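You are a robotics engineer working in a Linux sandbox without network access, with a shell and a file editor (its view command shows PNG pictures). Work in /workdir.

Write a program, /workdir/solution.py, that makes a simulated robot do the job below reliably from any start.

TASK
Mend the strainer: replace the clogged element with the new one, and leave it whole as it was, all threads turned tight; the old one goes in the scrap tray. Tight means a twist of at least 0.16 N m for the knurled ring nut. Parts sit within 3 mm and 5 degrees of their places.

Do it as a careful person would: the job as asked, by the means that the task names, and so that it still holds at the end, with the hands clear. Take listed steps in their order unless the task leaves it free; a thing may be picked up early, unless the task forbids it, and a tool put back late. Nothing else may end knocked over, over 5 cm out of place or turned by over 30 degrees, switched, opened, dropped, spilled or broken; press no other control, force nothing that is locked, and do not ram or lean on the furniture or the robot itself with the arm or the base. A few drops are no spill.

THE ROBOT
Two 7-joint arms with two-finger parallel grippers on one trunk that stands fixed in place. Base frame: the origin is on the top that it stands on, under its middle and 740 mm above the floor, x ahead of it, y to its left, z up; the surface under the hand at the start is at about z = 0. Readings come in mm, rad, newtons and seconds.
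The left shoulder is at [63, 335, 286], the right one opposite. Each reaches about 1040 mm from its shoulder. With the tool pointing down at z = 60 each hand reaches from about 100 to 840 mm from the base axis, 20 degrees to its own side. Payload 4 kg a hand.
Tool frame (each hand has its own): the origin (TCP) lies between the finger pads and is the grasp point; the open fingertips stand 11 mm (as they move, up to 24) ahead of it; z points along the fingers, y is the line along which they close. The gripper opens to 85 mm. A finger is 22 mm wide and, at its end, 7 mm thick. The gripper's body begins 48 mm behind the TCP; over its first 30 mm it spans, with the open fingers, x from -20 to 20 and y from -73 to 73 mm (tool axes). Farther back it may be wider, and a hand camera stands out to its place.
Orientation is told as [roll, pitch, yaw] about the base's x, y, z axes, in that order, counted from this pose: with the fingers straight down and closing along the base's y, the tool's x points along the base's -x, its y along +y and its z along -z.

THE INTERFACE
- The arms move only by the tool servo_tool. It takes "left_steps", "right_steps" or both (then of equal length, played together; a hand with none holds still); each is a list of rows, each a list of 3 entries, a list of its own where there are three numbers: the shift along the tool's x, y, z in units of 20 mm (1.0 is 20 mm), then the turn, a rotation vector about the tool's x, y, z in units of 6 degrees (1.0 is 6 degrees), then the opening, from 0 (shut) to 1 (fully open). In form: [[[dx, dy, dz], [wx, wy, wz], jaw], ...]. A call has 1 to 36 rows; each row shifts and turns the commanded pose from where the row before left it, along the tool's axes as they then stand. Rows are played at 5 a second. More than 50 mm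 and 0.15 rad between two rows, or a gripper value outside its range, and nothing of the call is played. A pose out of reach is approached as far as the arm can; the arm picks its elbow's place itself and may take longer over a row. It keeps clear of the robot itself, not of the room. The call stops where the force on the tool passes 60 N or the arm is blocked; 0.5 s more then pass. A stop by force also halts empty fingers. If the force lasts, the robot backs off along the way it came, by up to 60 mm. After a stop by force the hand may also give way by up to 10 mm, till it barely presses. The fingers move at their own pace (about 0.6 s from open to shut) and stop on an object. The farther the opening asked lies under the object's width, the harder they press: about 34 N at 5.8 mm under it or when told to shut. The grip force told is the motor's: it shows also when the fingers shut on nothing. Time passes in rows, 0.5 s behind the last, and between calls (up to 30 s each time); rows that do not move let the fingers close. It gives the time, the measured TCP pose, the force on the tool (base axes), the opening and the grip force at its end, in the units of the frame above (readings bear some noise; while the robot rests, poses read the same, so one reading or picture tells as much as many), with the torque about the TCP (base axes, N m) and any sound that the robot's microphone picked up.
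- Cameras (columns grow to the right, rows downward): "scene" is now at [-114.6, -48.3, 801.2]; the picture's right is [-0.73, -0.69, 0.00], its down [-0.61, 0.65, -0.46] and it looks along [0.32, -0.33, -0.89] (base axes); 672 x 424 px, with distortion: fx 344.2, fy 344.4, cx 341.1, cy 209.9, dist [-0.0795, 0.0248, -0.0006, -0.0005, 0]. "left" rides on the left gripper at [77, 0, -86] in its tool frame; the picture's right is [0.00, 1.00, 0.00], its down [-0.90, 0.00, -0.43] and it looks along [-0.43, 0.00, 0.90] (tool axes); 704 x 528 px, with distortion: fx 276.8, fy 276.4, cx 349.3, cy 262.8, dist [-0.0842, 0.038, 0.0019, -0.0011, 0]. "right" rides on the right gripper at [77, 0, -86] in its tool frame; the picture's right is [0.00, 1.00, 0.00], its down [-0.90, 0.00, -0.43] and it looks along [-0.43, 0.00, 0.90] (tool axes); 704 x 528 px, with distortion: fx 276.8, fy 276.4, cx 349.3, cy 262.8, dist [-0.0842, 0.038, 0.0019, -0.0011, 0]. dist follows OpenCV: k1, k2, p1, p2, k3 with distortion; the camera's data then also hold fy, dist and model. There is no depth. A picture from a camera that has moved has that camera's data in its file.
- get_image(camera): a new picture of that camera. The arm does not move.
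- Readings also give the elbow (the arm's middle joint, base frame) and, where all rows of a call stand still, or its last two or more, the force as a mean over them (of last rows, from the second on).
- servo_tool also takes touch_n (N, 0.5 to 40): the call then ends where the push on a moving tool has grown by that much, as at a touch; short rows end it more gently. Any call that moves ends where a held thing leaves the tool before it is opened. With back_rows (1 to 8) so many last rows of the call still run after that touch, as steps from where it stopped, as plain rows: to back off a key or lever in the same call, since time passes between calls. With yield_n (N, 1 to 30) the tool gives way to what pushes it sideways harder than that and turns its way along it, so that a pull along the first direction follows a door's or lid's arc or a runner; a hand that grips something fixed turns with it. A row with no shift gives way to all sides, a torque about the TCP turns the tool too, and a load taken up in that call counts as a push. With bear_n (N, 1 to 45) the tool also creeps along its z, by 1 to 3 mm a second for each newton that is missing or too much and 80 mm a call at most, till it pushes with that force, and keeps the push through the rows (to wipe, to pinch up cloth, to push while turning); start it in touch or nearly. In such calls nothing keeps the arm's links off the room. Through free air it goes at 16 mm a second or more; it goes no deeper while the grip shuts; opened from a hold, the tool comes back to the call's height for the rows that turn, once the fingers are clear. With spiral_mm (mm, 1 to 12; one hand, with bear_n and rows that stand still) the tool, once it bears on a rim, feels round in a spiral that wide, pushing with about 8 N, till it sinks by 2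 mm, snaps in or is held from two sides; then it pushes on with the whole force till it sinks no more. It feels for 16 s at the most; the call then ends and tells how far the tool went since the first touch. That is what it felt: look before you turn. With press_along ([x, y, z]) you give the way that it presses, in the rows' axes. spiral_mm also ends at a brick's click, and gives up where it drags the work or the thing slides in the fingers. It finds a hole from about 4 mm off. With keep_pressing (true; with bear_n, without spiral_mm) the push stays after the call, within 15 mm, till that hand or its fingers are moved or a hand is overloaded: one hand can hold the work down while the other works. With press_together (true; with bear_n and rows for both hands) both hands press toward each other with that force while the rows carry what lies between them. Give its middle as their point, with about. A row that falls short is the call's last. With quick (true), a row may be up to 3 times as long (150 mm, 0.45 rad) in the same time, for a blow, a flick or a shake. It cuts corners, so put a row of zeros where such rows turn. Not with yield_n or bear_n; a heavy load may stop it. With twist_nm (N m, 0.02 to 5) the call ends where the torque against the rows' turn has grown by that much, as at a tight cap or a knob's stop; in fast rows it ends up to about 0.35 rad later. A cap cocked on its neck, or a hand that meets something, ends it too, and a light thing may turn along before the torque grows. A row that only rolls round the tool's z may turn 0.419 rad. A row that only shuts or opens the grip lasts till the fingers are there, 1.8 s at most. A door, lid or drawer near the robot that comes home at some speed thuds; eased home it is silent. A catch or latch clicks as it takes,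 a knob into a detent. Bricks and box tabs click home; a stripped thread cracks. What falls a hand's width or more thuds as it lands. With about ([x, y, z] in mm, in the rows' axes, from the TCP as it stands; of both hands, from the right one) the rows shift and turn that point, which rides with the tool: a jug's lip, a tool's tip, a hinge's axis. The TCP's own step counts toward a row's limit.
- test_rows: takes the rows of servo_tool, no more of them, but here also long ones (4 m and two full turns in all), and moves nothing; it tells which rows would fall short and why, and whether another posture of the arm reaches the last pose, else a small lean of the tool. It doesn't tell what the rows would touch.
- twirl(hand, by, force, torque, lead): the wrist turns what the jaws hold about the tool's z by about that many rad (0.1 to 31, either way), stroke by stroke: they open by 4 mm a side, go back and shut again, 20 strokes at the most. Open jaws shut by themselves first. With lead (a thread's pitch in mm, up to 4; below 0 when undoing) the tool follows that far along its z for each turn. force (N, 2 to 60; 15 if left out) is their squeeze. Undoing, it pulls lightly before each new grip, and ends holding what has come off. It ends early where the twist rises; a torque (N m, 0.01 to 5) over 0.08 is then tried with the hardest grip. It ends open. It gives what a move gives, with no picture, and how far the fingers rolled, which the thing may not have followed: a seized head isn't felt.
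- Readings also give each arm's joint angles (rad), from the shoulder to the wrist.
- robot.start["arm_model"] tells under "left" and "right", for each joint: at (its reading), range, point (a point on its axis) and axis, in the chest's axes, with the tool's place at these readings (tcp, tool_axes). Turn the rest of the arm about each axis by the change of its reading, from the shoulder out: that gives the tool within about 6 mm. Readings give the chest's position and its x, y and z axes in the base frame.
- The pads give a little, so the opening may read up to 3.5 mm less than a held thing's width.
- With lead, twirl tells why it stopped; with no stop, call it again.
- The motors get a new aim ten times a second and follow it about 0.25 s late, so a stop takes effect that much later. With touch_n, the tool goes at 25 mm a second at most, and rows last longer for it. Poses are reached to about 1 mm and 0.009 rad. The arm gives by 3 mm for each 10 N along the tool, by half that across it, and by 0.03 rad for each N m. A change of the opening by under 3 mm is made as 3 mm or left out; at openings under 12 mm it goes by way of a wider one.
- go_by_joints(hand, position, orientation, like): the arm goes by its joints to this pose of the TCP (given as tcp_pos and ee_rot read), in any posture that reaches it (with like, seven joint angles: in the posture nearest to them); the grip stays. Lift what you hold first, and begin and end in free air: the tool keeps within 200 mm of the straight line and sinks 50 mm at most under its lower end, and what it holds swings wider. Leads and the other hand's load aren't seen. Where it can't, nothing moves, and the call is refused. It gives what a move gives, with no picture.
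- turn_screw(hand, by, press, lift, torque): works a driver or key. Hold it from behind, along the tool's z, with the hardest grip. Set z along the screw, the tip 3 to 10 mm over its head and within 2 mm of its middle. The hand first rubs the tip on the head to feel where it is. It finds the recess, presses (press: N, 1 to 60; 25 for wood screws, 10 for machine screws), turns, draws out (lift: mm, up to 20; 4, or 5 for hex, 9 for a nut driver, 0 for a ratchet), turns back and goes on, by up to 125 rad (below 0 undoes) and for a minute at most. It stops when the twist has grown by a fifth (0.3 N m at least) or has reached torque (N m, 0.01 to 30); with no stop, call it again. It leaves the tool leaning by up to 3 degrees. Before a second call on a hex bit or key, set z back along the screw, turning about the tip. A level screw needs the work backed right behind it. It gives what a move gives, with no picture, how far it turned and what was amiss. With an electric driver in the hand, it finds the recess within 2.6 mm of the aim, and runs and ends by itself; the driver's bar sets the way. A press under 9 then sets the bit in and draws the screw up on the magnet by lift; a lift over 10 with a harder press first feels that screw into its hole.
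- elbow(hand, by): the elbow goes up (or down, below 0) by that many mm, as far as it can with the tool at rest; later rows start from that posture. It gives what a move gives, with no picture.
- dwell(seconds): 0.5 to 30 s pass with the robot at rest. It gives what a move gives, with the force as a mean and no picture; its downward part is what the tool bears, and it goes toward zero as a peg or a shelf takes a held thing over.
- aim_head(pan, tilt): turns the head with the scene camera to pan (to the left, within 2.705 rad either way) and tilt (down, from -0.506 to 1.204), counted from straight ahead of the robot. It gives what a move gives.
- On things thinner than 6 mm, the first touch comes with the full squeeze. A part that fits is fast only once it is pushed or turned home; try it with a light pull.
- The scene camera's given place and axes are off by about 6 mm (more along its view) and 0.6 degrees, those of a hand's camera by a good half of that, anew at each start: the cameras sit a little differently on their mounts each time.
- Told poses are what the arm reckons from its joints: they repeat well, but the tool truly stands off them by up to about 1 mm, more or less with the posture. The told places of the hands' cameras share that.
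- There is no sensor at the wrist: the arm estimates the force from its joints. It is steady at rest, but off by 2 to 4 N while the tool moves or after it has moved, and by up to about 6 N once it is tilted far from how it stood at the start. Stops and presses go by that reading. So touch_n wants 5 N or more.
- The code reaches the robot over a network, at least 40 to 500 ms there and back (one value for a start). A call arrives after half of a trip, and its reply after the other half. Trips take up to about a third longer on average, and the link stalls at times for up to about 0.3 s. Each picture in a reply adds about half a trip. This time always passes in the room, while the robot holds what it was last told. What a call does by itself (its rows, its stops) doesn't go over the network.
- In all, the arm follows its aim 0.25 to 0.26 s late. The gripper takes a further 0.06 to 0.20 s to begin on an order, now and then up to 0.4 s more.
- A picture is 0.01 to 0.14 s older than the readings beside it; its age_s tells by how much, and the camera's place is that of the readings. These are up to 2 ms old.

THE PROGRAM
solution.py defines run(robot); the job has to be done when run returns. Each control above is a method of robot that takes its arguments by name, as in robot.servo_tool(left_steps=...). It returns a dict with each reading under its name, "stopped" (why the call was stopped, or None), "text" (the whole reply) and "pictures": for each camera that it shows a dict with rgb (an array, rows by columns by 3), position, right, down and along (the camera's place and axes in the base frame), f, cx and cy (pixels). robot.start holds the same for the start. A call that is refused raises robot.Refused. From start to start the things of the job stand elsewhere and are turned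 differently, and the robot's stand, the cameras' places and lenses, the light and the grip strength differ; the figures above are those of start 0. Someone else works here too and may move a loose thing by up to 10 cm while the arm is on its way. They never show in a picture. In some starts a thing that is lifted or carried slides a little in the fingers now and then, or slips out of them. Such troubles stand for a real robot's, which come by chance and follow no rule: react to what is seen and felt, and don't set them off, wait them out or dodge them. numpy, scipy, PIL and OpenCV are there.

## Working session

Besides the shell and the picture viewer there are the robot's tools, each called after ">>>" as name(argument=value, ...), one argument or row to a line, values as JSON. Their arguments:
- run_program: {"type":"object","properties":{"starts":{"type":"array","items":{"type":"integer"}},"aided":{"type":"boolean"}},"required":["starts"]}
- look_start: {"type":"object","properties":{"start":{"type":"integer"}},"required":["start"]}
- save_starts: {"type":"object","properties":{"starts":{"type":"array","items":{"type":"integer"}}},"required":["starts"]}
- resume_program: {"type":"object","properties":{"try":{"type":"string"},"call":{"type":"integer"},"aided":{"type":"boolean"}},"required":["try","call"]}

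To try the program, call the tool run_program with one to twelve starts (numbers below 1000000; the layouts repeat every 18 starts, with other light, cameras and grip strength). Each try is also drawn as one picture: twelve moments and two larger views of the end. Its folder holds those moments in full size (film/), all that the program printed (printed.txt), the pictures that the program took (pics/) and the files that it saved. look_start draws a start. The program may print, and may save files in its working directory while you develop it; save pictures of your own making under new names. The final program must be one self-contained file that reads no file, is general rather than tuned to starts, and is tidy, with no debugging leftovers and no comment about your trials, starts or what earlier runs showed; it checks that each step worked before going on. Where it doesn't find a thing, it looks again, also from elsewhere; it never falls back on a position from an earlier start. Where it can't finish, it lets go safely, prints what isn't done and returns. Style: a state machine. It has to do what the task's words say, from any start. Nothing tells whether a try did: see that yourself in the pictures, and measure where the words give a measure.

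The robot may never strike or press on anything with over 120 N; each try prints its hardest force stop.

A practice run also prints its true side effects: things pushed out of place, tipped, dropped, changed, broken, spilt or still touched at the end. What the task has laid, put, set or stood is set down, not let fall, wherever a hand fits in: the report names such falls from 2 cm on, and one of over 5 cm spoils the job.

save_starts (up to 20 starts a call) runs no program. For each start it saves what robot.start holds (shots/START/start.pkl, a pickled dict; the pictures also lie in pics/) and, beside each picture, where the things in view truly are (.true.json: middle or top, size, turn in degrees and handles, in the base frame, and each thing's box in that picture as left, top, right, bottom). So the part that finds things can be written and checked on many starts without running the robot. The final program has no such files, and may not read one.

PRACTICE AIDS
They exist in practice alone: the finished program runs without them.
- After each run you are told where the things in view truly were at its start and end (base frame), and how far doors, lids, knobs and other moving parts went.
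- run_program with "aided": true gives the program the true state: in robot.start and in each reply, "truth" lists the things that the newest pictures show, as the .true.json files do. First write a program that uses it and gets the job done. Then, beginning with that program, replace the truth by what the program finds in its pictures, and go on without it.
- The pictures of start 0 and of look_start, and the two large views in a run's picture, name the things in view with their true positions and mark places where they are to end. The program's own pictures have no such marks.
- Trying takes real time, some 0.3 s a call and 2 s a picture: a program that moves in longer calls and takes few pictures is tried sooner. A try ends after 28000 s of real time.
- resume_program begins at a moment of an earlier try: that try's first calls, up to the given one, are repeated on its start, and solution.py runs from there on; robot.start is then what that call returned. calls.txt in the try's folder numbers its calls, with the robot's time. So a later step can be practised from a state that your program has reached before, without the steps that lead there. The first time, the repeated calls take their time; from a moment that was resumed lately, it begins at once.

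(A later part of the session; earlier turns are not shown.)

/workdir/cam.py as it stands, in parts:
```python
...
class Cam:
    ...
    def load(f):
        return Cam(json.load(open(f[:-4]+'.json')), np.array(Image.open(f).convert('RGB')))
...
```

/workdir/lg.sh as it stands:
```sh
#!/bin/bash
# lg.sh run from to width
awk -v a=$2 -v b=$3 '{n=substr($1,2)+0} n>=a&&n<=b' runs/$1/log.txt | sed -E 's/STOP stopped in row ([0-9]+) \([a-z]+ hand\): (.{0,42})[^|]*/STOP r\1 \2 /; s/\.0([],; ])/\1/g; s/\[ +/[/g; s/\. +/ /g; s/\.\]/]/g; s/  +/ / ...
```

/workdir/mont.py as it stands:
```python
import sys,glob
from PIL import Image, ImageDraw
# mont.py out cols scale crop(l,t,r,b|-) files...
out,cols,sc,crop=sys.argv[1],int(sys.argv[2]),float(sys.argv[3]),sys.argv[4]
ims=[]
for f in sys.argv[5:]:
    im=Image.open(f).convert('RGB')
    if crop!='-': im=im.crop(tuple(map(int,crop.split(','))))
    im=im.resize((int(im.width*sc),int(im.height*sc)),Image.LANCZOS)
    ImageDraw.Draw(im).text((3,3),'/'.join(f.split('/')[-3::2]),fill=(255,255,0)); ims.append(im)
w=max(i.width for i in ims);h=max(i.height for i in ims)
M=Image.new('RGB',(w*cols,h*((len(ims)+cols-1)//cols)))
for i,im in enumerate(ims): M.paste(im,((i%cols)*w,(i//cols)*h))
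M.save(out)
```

```bash
cd /workdir; ./lg.sh 015_start8 240 340 400 | sed -E 's/\| new.*knu/| knu/; s/; clo.*//; s/ q3 [-0-9.]+//' | cut -c1-170 | sed -n '1,62p'; for s in 1 2 3 4 6 9 12 14 16; do echo "s$s: $(awk '/===== TIGHTEN/{f=1} /===== SCRAP/{f=0} f' runs/015_start$s/log.txt | grep -oE 'Tz [-0-9.]+ w [0-9.]+ g [0-9.]+' | tail -12 | awk '{printf "%s(%d) ",$2,$6}')"; done
```

```text
#240 [463] L 1 [97.4, -114.5, 77.4] [-0.003, 0, -0.536] F [2.6, -1.2, -1.8] Tz -0.12 w 70.6 g 0.1 | knu [98 -115 57] y123 t0
#241 [464] L 1 [97.6, -114.6, 78.6] [-0.004, 0, -0.527] F [2.3, -1.5, -1.3] Tz -0.22 w 70.6 g 0.2 | knu [98 -115 57] y123 t0
#242 [468] L 15 [98, -114.6, 78.7] [0.002, -0.001, 2.636] F [1.8, -1.3, 0.7] Tz -0.14 w 70.6 g 0 | knu [98 -115 57] y123 t0
#243 [469] L 1 [97.9, -114.7, 78.2] [0.002, -0.001, 2.636] F [1.8, -0.5, 1.2] Tz -0.16 w 58 g 18.3 | knu [98 -115 57] y123 t0
#244 [470] L 1 [97.9, -114.7, 78.2] [0.002, -0.001, 2.636] F [1.7, 0, 3.3] Tz -0.15 w 58 g 18.4 | knu [98 -115 57] y123 t0
#245 [474] L 17 {'twist_nm': 0.3} [98, -114.6, 78.1] [0.002, -0.002, -0.185] F [0, -0.8, -0.2] Tz -0.48 w 57.6 g 18.2 STOP r16 the torque grew by the amount asked; the c 
#246 [475] L 1 [98, -114.5, 78] [0.002, -0.002, -0.174] F [0.2, -0.4, -1.4] Tz -0.25 w 69.8 g 0.1 | knu [98 -115 57] y-34 t0
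#247 [476] L 1 [98, -114.6, 78.2] [0.002, -0.002, -0.174] F [0.4, -0.5, -1.3] Tz -0.25 w 69.8 g 0 | knu [98 -115 57] y-34 t0
#248 [477] L 3 [98.5, -114.7, 78.7] [0, 0, 0.094] F [1.6, -1, -2.8] Tz -0.23 w 69.8 g 0 | knu [98 -115 57] y-34 t0
#249 [479] L 1 [98.2, -114.6, 78.9] [0.002, -0.002, 0.093] F [2.8, 1.4, -1.5] Tz -0.19 w 57.6 g 24.8 | knu [98 -115 57] y-34 t0
#250 [480] L 2 [97.7, -114.6, 78.8] [0, 0.004, 0.05] F [1.3, 0.9, -0.1] Tz 0.29 w 57.6 g 24.5 | knu [98 -115 57] y-35 t0
#251 [481] L 2 [97.9, -114.6, 78.7] [0, 0, 0] F [2, 1, -0.8] Tz 0.22 w 57.6 g 24.3 | knu [98 -115 57] y-37 t0
#252 [482] L 2 [98, -114.6, 78.7] [0, 0.001, -0.049] F [-0.4, -0.4, -1.1] Tz 0.06 w 57.6 g 24.2 | knu [98 -115 57] y-39 t0
#253 [484] L 2 [98.3, -114.6, 78.8] [0, 0.004, -0.101] F [-0.8, 1.2, -0.2] Tz 0.14 w 57.6 g 24.5 | knu [98 -115 57] y-42 t0
#254 [485] L 2 [97.5, -114.7, 78.6] [0.003, 0.004, -0.138] F [-1.5, 1.7, -0.4] Tz 0.24 w 58 g 24.4 | knu [98 -115 57] y-42 t0
#255 [486] L 2 [99, -114.9, 78.8] [0.003, 0, -0.199] F [1.6, 1.8, -0.2] Tz 0.19 w 58 g 24.8 | knu [98 -115 57] y-42 t0
#256 [487] L 2 [98.5, -114.9, 78.9] [0.005, 0, -0.253] F [0.1, 2, -0.3] Tz -0.09 w 58 g 24.7 | knu [98 -115 57] y-42 t0
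#257 [488] L 2 [98.7, -114.9, 78.9] [0, 0.002, -0.3] F [3, -1.1, -0.9] Tz 0.14 w 57.6 g 24.4 | knu [98 -115 57] y-42 t0
#258 [489] L 2 [98.1, -114.9, 78.7] [0.001, 0.002, -0.342] F [2.6, 1, -1.3] Tz 0.37 w 57.6 g 25 | knu [98 -115 57] y-42 t0
#259 [490] L 2 [98.3, -115, 78.7] [0.002, 0.002, -0.391] F [1.8, -0.2, -0.9] Tz 0.52 w 57.6 g 24.7 | knu [98 -115 57] y-42 t0
#260 [491] L 1 [98.3, -115, 78.7] [0.002, 0.002, -0.409] F [-0.2, -0.3, -2.1] Tz -0.09 w 69.8 g 0.1 | knu [98 -115 57] y-42 t0
#261 [494] L 14 [98.6, -115.2, 78.6] [0, 0, 2.656] F [1.8, 0, -0.9] Tz -0.06 w 69.8 g 0 | knu [98 -115 57] y-42 t0
#262 [496] L 1 [98.6, -115.2, 78.9] [-0.002, 0, 2.653] F [1.5, 1.3, 1.4] Tz -0.08 w 58 g 19.1 | knu [98 -115 57] y-42 t0
#263 [496] L 1 [98.6, -115.2, 78.9] [-0.002, 0, 2.653] F [1.4, 1.7, 3.1] Tz -0.09 w 58 g 18.4 | knu [98 -115 57] y-42 t0
#264 [498] L 17 {'twist_nm': 0.3} [98.5, -115.2, 77.1] [0, 0, 2.457] F [1.3, -1.2, -0.6] Tz -0.32 w 58 g 19.1 STOP r4 the torque grew by the amount asked; the c | knu [98
#265 [499] L 1 [98.7, -115.5, 77.2] [-0.007, 0, 2.466] F [1.8, -1.3, -0.7] Tz -0.11 w 70.6 g 0 | knu [98 -115 57] y-36 t0
#266 [500] L 1 [98.7, -115.7, 79.5] [-0.007, 0, 2.466] F [0.9, -0.3, -2] Tz -0.11 w 70.6 g 0.1 | knu [98 -115 57] y-36 t0
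#267 [501] L 2 [98.7, -115.6, 79.2] [-0.009, 0, 2.466] F [1, -0.3, -1.8] Tz -0.11 w 70.6 g 0.1 | knu [98 -115 57] y-36 t0
#268 [502] L 1 [98.4, -115.5, 79.3] [-0.007, 0, 2.468] F [0.4, -0.5, -2.5] Tz -0.12 w 58 g 24.5 | knu [98 -115 57] y-36 t0
#269 [503] L 2 [98.2, -115.3, 79.3] [-0.002, 0, 2.421] F [0, 0.6, -2] Tz -0.05 w 57.6 g 24.7 | knu [98 -115 57] y-36 t0
#270 [504] L 2 [98.2, -115.3, 79.2] [-0.002, 0, 2.376] F [-0.6, -0.3, -1] Tz 0.08 w 57.6 g 24 | knu [98 -115 57] y-38 t0
#271 [506] L 2 [98.2, -115.3, 79.2] [-0.002, 0, 2.323] F [1.6, 0.2, -2.2] Tz 0.11 w 57.6 g 24.8 | knu [98 -115 57] y-41 t0
#272 [507] L 2 [97.9, -115.1, 79.2] [-0.002, 0, 2.279] F [0.7, 1.1, -2.6] Tz 0.29 w 57.6 g 24.4 | knu [98 -115 57] y-42 t0
#273 [508] L 2 [98.2, -115.5, 79.2] [-0.002, 0.002, 2.234] F [0.4, 0.4, -1] Tz 0.35 w 57.6 g 25.3 | knu [98 -115 57] y-42 t0
#274 [509] L 2 [97.4, -114.6, 79.1] [-0.004, 0, 2.177] F [0.2, 0.8, -1] Tz 0.29 w 58 g 24.6 | knu [98 -115 57] y-42 t0
#275 [510] L 2 [98.1, -115.6, 79.2] [-0.004, 0, 2.126] F [0.8, -1.3, -1.2] Tz 0.21 w 58 g 24.5 | knu [98 -115 57] y-42 t0
#276 [511] L 2 [97.5, -114.8, 79.1] [-0.003, 0, 2.075] F [0.3, 0.2, 0.9] Tz 0.18 w 57.6 g 24.7 | knu [98 -115 57] y-42 t0
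#277 [512] L 2 [97.6, -114.9, 79.2] [-0.003, 0, 2.028] F [-0.7, -1.1, -0.7] Tz 0.2 w 57.6 g 24.8 | knu [98 -115 57] y-42 t0
#278 [513] L 2 [97.5, -114.9, 79.2] [-0.003, 0, 1.981] F [-1.2, -2.4, -0.9] Tz 0.26 w 57.6 g 24.3 | knu [98 -115 57] y-42 t0
#279 [514] L 1 [97.5, -114.9, 79.2] [-0.004, 0, 1.964] F [-0.2, -2.5, -1.2] Tz -0.07 w 69.8 g 0.1 | knu [98 -115 57] y-42 t0
#280 [515] L 4 [97.7, -114.8, 79] [-0.002, 0, 2.658] F [1.7, -1, -1.1] Tz -0.42 w 69.8 g 0 | knu [98 -115 57] y-42 t0
#281 [517] L 1 [98, -114.8, 79.3] [-0.002, 0, 2.655] F [1.5, -0.7, -1] Tz -0.4 w 58 g 19.1 | knu [98 -115 57] y-42 t0
#282 [518] L 1 [98, -114.9, 79.3] [-0.002, 0, 2.651] F [1.2, 0.8, 2.9] Tz -0.22 w 58 g 19.1 | knu [98 -115 57] y-42 t0
#283 [519] L 17 {'twist_nm': 0.3} [97.9, -114.8, 77.9] [-0.004, -0.002, 2.494] F [1, 0.1, -0.3] Tz -0.38 w 58 g 18.4 STOP r4 the torque grew by the amount asked; the c | 
#284 [520] L 1 [98.3, -115, 78.1] [-0.004, -0.002, 2.503] F [-1.1, 0.2, -1.6] Tz -0.19 w 69.8 g 0.2 | knu [98 -115 57] y-34 t0
#285 [521] L 1 [98.7, -115.4, 78.6] [-0.004, -0.002, 2.503] F [-0.5, 0.3, -1.7] Tz -0.2 w 69.8 g 0.1 | knu [98 -115 57] y-34 t0
#286 [522] L 2 [99.1, -115.8, 79.2] [-0.004, -0.002, 2.503] F [-0.8, 0.4, -1.9] Tz -0.23 w 69.8 g 0.1 | knu [98 -115 57] y-34 t0
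#287 [524] L 1 [99.2, -115.8, 79.3] [0.005, -0.002, 2.503] F [-0.3, -0.1, -1.8] Tz -0.19 w 58 g 25.4 | knu [98 -115 57] y-34 t0
#288 [525] L 2 [97.9, -114.9, 79.3] [0.002, 0, 2.455] F [0.1, -0.7, 2.5] Tz 0.1 w 57.6 g 24.1 | knu [98 -115 57] y-34 t0
#289 [526] L 2 [97.9, -114.9, 79.2] [0.002, 0, 2.412] F [1.3, -1.6, 2.5] Tz 0.03 w 57.6 g 24.4 | knu [98 -115 57] y-36 t0
#290 [527] L 2 [97.8, -114.8, 79.2] [0.002, 0, 2.363] F [0.9, -2.1, -0.4] Tz 0.14 w 57.6 g 24.5 | knu [98 -115 57] y-38 t0
#291 [528] L 2 [98, -115.1, 79.2] [0.002, -0.002, 2.311] F [-0.5, -1.9, 1.5] Tz 0.2 w 57.6 g 24.1 | knu [98 -115 57] y-41 t0
#292 [529] L 2 [98.5, -115.5, 79.2] [0.002, 0, 2.267] F [0, -3, -0.6] Tz 0.25 w 57.6 g 24.4 | knu [98 -115 57] y-42 t0
#293 [530] L 2 [98.3, -115.3, 79.1] [0.001, 0, 2.217] F [0, -2.1, -0.9] Tz 0.37 w 58 g 24.5 | knu [98 -115 57] y-42 t0
#294 [531] L 2 [98.2, -115.3, 79.1] [0.002, 0, 2.159] F [1.4, -3, -2.2] Tz 0.18 w 58 g 24.7 | knu [98 -115 57] y-42 t0
#295 [532] L 2 [98.2, -115.3, 79.2] [0.002, 0, 2.115] F [0.4, -2, -1.2] Tz 0.25 w 58 g 24.5 | knu [98 -115 57] y-42 t0
#296 [533] L 2 [98, -115.2, 79.2] [0, 0, 2.054] F [-0.7, -0.8, -0.9] Tz 0.1 w 57.6 g 24.6 | knu [98 -115 57] y-42 t0
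#297 [534] L 2 [98, -115.3, 79.2] [0, 0, 2.012] F [-0.7, -0.3, -1.7] Tz 0.13 w 57.6 g 24.4 | knu [98 -115 57] y-42 t0
#298 [535] L 1 [98.1, -115.3, 79.2] [0, 0, 2.003] F [0.3, -0.6, -1.8] Tz -0.2 w 69.8 g 0 | knu [98 -115 57] y-42 t0
#299 [537] L 4 [98.2, -115, 78.3] [0.002, -0.002, 2.656] F [2.2, -2.1, -1] Tz 0.02 w 69.8 g 0.1 | knu [98 -115 57] y-42 t0
#300 [538] L 1 [98.3, -115, 78.8] [0.002, -0.002, 2.653] F [2.1, -1.6, -0.9] Tz 0.08 w 58 g 18.7 | knu [98 -115 57] y-42 t0
#301 [539] L 1 [98.3, -115, 78.8] [0.002, -0.002, 2.653] F [1.9, -0.6, 3.5] Tz 0.08 w 58 g 19 | knu [98 -115 57] y-42 t0
s1: 0.14(29) 0.14(29) 0.38(29) 0.63(29) 0.53(29) 0.39(29) 0.16(29) 0.27(29) 0.44(29) -0.11(0) -0.08(0) -0.04(0) 
s2: -0.08(0) -0.08(0) -0.08(26) 0.53(26) 0.23(26) 0.27(26) 0.21(26) 0.46(26) 0.54(27) -0.11(0) -0.31(0) -0.22(0) 
s3: -0.06(16) 0.21(0) 0.19(0) 0.16(0) 0.1(25) 0.77(25) 0.58(25) 0.43(26) 0.54(25) 0.31(0) 0.14(0) 0.07(0) 
s4: 0.09(0) 0.03(0) -0.12(0) -0.08(42) 0.28(42) 0.39(42) 0.43(42) 0.74(41) 0.48(41) -0.17(0) -0.01(0) -0.2(0) 
s6: 0.2(22) 0.39(21) 0.47(21) 0.48(21) 0.35(22) 0.17(21) 0.24(21) 0.35(21) 0.48(21) -0.02(0) 0.01(0) 0.03(0) 
s9: 0.06(0) 0.01(0) 0.04(0) 0.04(38) 0.28(39) 0.36(38) 0.74(39) 0.97(38) 0.7(38) -0.05(0) 0.05(0) -0.02(0) 
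s12: -0.04(19) 0.04(0) 0.05(0) 0.04(0) 0.2(39) 0.94(39) 0.69(39) 0.6(39) 0.62(39) 0.26(0) 0.23(0) 0.12(0) 
s14: -0.21(18) -0.04(0) -0.1(0) -0.15(0) -0.16(36) 0.84(36) 0.54(36) 0.36(36) 0.55(36) 0.04(0) 0.02(0) -0.09(0) 
s16: 0.18(0) 0.18(0) 0.19(0) 0.01(29) 0.4(29) 0.42(29) 0.35(29) 0.48(30) 0.68(29) 0.1(0) 0.21(0) -0.07(0) 
```

```bash
cd /workdir; cat > slide.py <<'EOF'
import re,sys,numpy as np
from scipy.spatial.transform import Rotation as Rot
np.set_printoptions(precision=1,suppress=True)
for d in sys.argv[1:]:
    cur=None; out=[]; st=''
    for l in open(d+'/log.txt'):
        if '=====' in l: st=l.split()[-1]
        m=re.match(r'#(\d+) \[\d+\] ([LR]) \d+ .*?\[([-\d., ]+)\] \[([-\d., e]+)\] F .* w ([\d.]+) g ([\d.]+)',l)
        if not m: continue
        p=np.array(eval(m[3])); R=Rot.from_euler('xyz',eval(m[4])).as_matrix()@np.diag([-1,1,-1]); w=float(m[5]); g=float(m[6])
        T={a:(np.array(b.split(),float),float(c)) for a,b,c in re.findall(r'(new|cle|clo) \[([^\]]*)\] y\S+ t([\d.]+)',l)}
        held=g>10 and (26<w<34 or 40<w<48)
        if held:
            c=[(np.linalg.norm(v[0]-p),k) for k,v in T.items() if (k=='cle')==(w>38)]
            if not c or min(c)[0]>60: continue
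            k=min(c)[1]; o=R.T@(T[k][0]-p)
            if cur is None: cur=[k,st,o,o,0,g]
            cur[3]=o; cur[4]=max(cur[4],T[k][1])
        elif cur:
            dd=cur[3]-cur[2]; out.append(f"{cur[0]}:x{dd[0]:.0f},z{dd[2]:.0f},t{cur[4]:.0f}"+('*' if np.abs(dd).max()>2.2 else '')); g0=cur[5]; cur=None
    print(d.split('/')[-1],' '.join(out), 'g',g0 if out else '')
EOF
python slide.py runs/014* runs/015*; grep -h -c spiral runs/015*/log.txt | tr '\n' ' '
```

```text
014_start0 cle:x-0,z0,t0 clo:x1,z0,t0 new:x-0,z-0,t0 new:x-1,z0,t0 cle:x-0,z-0,t0 clo:x-1,z0,t0 g 34.0
015_start1 cle:x0,z-0,t0 clo:x-0,z-0,t0 new:x0,z0,t0 cle:x-1,z0,t1 clo:x0,z0,t0 g 29.8
015_start10  g 
015_start12 cle:x-1,z-0,t0 clo:x-1,z0,t0 new:x-0,z-0,t0 new:x1,z0,t0 cle:x-0,z0,t0 clo:x2,z-1,t0 g 39.7
015_start14 cle:x-1,z-0,t0 clo:x0,z0,t0 new:x0,z0,t0 cle:x0,z0,t0 clo:x-0,z-0,t5 g 37.1
015_start16 cle:x0,z0,t0 clo:x-0,z0,t0 new:x0,z-0,t0 new:x-0,z0,t1 cle:x0,z0,t0 clo:x0,z-0,t0 g 30.3
015_start17  g 
015_start2 cle:x0,z0,t0 clo:x-0,z-0,t0 new:x-0,z0,t0 new:x-0,z0,t0 cle:x1,z0,t0 clo:x-1,z0,t3 g 26.7
015_start3 cle:x-0,z-0,t0 clo:x-0,z-0,t0 new:x-0,z-0,t0 new:x1,z0,t0 cle:x-0,z-0,t0 clo:x0,z0,t8 g 25.8
015_start4 cle:x-0,z-0,t0 clo:x0,z-0,t0 new:x-0,z-0,t0 new:x-0,z-0,t0 cle:x-0,z0,t0 clo:x1,z-0,t0 g 42.7
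015_start6 cle:x-0,z-0,t0 clo:x-0,z0,t0 new:x-0,z-0,t0 new:x1,z-0,t0 new:x-0,z-0,t0 cle:x-1,z-0,t1 clo:x0,z8,t2* g 21.8
015_start8 cle:x-0,z0,t0 clo:x0,z-0,t0 new:x-1,z0,t1 cle:x0,z0,t0 clo:x-0,z0,t7 g 24.3
015_start9 cle:x-1,z0,t0 clo:x0,z-0,t0 new:x1,z0,t0 new:x1,z0,t0 cle:x0,z0,t0 clo:x0,z0,t1 g 38.4
0 0 1 0 0 0 0 1 0 0 1 0 
```

```bash
cd /workdir; cat > data.py <<'EOF'
import glob,json,pickle,os,numpy as np
from PIL import Image
def picture(f):
    d=json.load(open(f[:-4]+'.json')); d['rgb']=np.array(Image.open(f).convert('RGB')); return d
def run_views(d):
    if not os.path.exists(d+'/views.pkl'): return []
    V=pickle.load(open(d+'/views.pkl','rb')); F=sorted((f for f in glob.glob(d+'/pics/*.png') if not os.path.basename(f).startswith('000_')),key=lambda f:int(os.path.basename(f).split('_')[0]))
    assert len(V)==len(F),(d,len(V),len(F))
    for v,f in zip(V,F): v['file']=f; assert v['camera'] in f
    return V
def shot(s):
    st=pickle.load(open(f'/workdir/shots/{s}/start.pkl','rb')); T={}; per={}
    for f in glob.glob(f'/workdir/shots/{s}/pics/*.true.json'):
        d=json.load(open(f)); d=d if isinstance(d,list) else d['things']
        per[os.path.basename(f).split('_')[1].split('.')[0]]={t['name']:t for t in d}
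        for t in d: T[t['name']]=t
    return st,T,per
EOF
python - <<'EOF'
import sys; sys.path.insert(0,'/workdir')
from data import *
fs=[]
for d in sorted(glob.glob('/workdir/runs/015*')):
    V=[v for v in run_views(d) if v['camera']=='left']
    if len(V)>5: fs+= [V[0]['file'],V[4]['file']] if '17' not in d[-2:] and '10' not in d[-2:] else [V[0]['file']]
open('/workdir/my/list','w').write(' '.join(fs))
EOF
python mont.py my/a.png 6 0.7 130,60,580,360 $(cat my/list)
```

```text
(no output)
```

View /workdir/my/a.png

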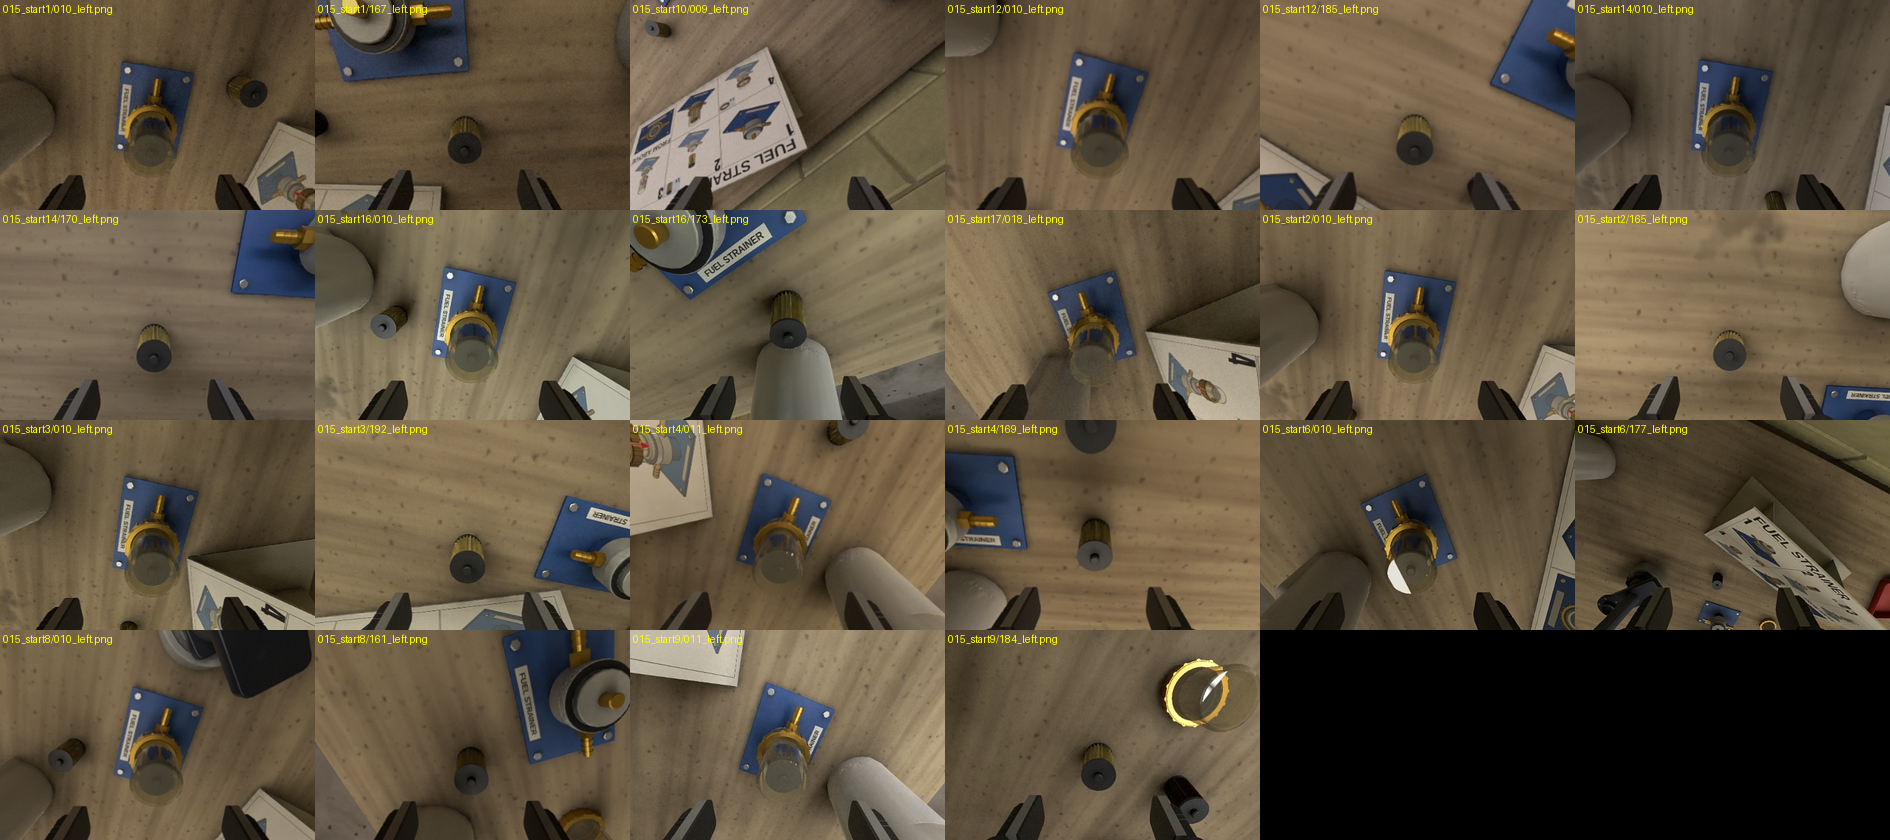

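>>> save_starts(
  starts=[18,19,20,21,22,23,24,25,26,27,28,29,30,31,32,33,34,35,53,71],
)

```text
shots/18: start.pkl, pics/000_scene.true.json, pics/000_right.true.json, pics/000_left.true.json
shots/19: start.pkl, pics/000_scene.true.json, pics/000_right.true.json, pics/000_left.true.json
shots/20: start.pkl, pics/000_scene.true.json, pics/000_right.true.json, pics/000_left.true.json
shots/21: start.pkl, pics/000_scene.true.json, pics/000_right.true.json, pics/000_left.true.json
shots/22: start.pkl, pics/000_scene.true.json, pics/000_right.true.json, pics/000_left.true.json
shots/23: start.pkl, pics/000_scene.true.json, pics/000_right.true.json, pics/000_left.true.json
shots/24: start.pkl, pics/000_scene.true.json, pics/000_right.true.json, pics/000_left.true.json
shots/25: start.pkl, pics/000_scene.true.json, pics/000_right.true.json, pics/000_left.true.json
shots/26: start.pkl, pics/000_scene.true.json, pics/000_right.true.json, pics/000_left.true.json
shots/27: start.pkl, pics/000_scene.true.json, pics/000_right.true.json, pics/000_left.true.json
shots/28: start.pkl, pics/000_scene.true.json, pics/000_right.true.json, pics/000_left.true.json
shots/29: start.pkl, pics/000_scene.true.json, pics/000_right.true.json, pics/000_left.true.json
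shots/30: start.pkl, pics/000_scene.true.json, pics/000_right.true.json, pics/000_left.true.json
shots/31: start.pkl, pics/000_scene.true.json, pics/000_right.true.json, pics/000_left.true.json
shots/32: start.pkl, pics/000_scene.true.json, pics/000_right.true.json, pics/000_left.true.json
shots/33: start.pkl, pics/000_scene.true.json, pics/000_right.true.json, pics/000_left.true.json
shots/34: start.pkl, pics/000_scene.true.json, pics/000_right.true.json, pics/000_left.true.json
shots/35: start.pkl, pics/000_scene.true.json, pics/000_right.true.json, pics/000_left.true.json
shots/53: start.pkl, pics/000_scene.true.json, pics/000_right.true.json, pics/000_left.true.json
shots/71: start.pkl, pics/000_scene.true.json, pics/000_right.true.json, pics/000_left.true.json
```

```bash
cd /workdir && ls && wc -l src/* && cat src/a_head.py src/b_sight.py
```

```text
__pycache__
build.sh
cam.py
data.py
dev.py
lay.py
lg.sh
mont.py
my
pics
pl.sh
runs
shots
slide.py
solution.py
src
start0
t1.py
   69 src/a_head.py
   11 src/b_sight.py
  308 src/c_motion.py
  377 src/d_job.py
   83 src/z_aid.py
  848 total
"""Mend the fuel strainer: swap its element, close it tight, and scrap the old element.

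The left arm works on the strainer. The right arm fetches what the left cannot reach and
takes the old element to the scrap tray. Lengths are in mm and angles in rad. A pose is
[x, y, z, yaw, pitch]: the hand turned about the upright, then leaned about its jaws' line.
"""

import contextlib
import enum
import itertools
import math
from collections import Counter, namedtuple

import cv2
import numpy as np
from scipy.optimize import least_squares
from scipy.spatial.transform import Rotation

# The things of the job. "seat" is the height of a part's foot on the strainer, "grip" the
# height of the TCP over that foot, and "hang" how far the ring nut hangs below the dome.
Part = namedtuple("Part", "label width radius height grip seat hang")
NEW = Part("new element", 30, 15, 54, 45, 63, 0)
OLD = Part("clogged element", 30, 15, 54, 48, 63, 0)
DOME = Part("dome", 44, 29, 64, 51, 57, 8)
RING_WIDTH, RING_GRIP_Z = 58, 78.5
BODY_RADIUS, SPIGOT_TOP = 32, 75
PLATE = (60.0, 44.0, 4.0)           # half length, half width, height
TRAY = (70.0, 50.0, 30.0)
TRAY_FLOOR = 4
LEAFLET = (210.0, 96.0, 265.0)
LEAFLET_LEAN = math.radians(30)
ROLL_RADIUS, ROLL_HEIGHT = 56, 230

# The robot.
SHOULDER_Z, UPPER_ARM, FOREARM, HAND_LENGTH = 286, 421, 314, 310
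CAMERA_MOUNT = np.array([77.0, 0.0, -86.0])
OPEN = 70                           # jaw opening on the way to a part
REST = {"left": (330, -0.75, 420), "right": (560, -1.5, 390)}   # radius, bearing, height


class Setback(Exception):
    """A step did not work; it may be tried again."""


class Slipped(Setback):
    """The hand has lost what it held."""


def heading(angle):
    return np.stack([np.cos(angle), np.sin(angle)], -1)


def to_local(points, place):
    """Coordinates of points along and across a thing that stands at place = (x, y, yaw)."""
    dx, dy = points[..., 0] - place[0], points[..., 1] - place[1]
    c, s = math.cos(place[2]), math.sin(place[2])
    return c * dx + s * dy, c * dy - s * dx


def to_base(points, places):
    """Points (K, 3) of a thing, in the base frame, for each of its places (..., 3)."""
    places = np.asarray(places, float)[..., None, :]
    c, s = np.cos(places[..., 2]), np.sin(places[..., 2])
    x, y, z = np.asarray(points, float).T
    return np.stack([places[..., 0] + c * x - s * y, places[..., 1] + s * x + c * y, z + 0 * c], -1)


def grid(*axes):
    return np.stack(np.meshgrid(*axes, indexing="ij"), -1).reshape(-1, len(axes))


# ------------------------------------------------------------------ seeing

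class View:
    """A picture with its camera."""

    def __init__(self, picture):
        self.rgb = np.asarray(picture["rgb"])
        self.position = np.array(picture["position"], float)
        self.axes = Rotation.from_matrix([picture["right"], picture["down"], picture["along"]]).as_matrix()
```

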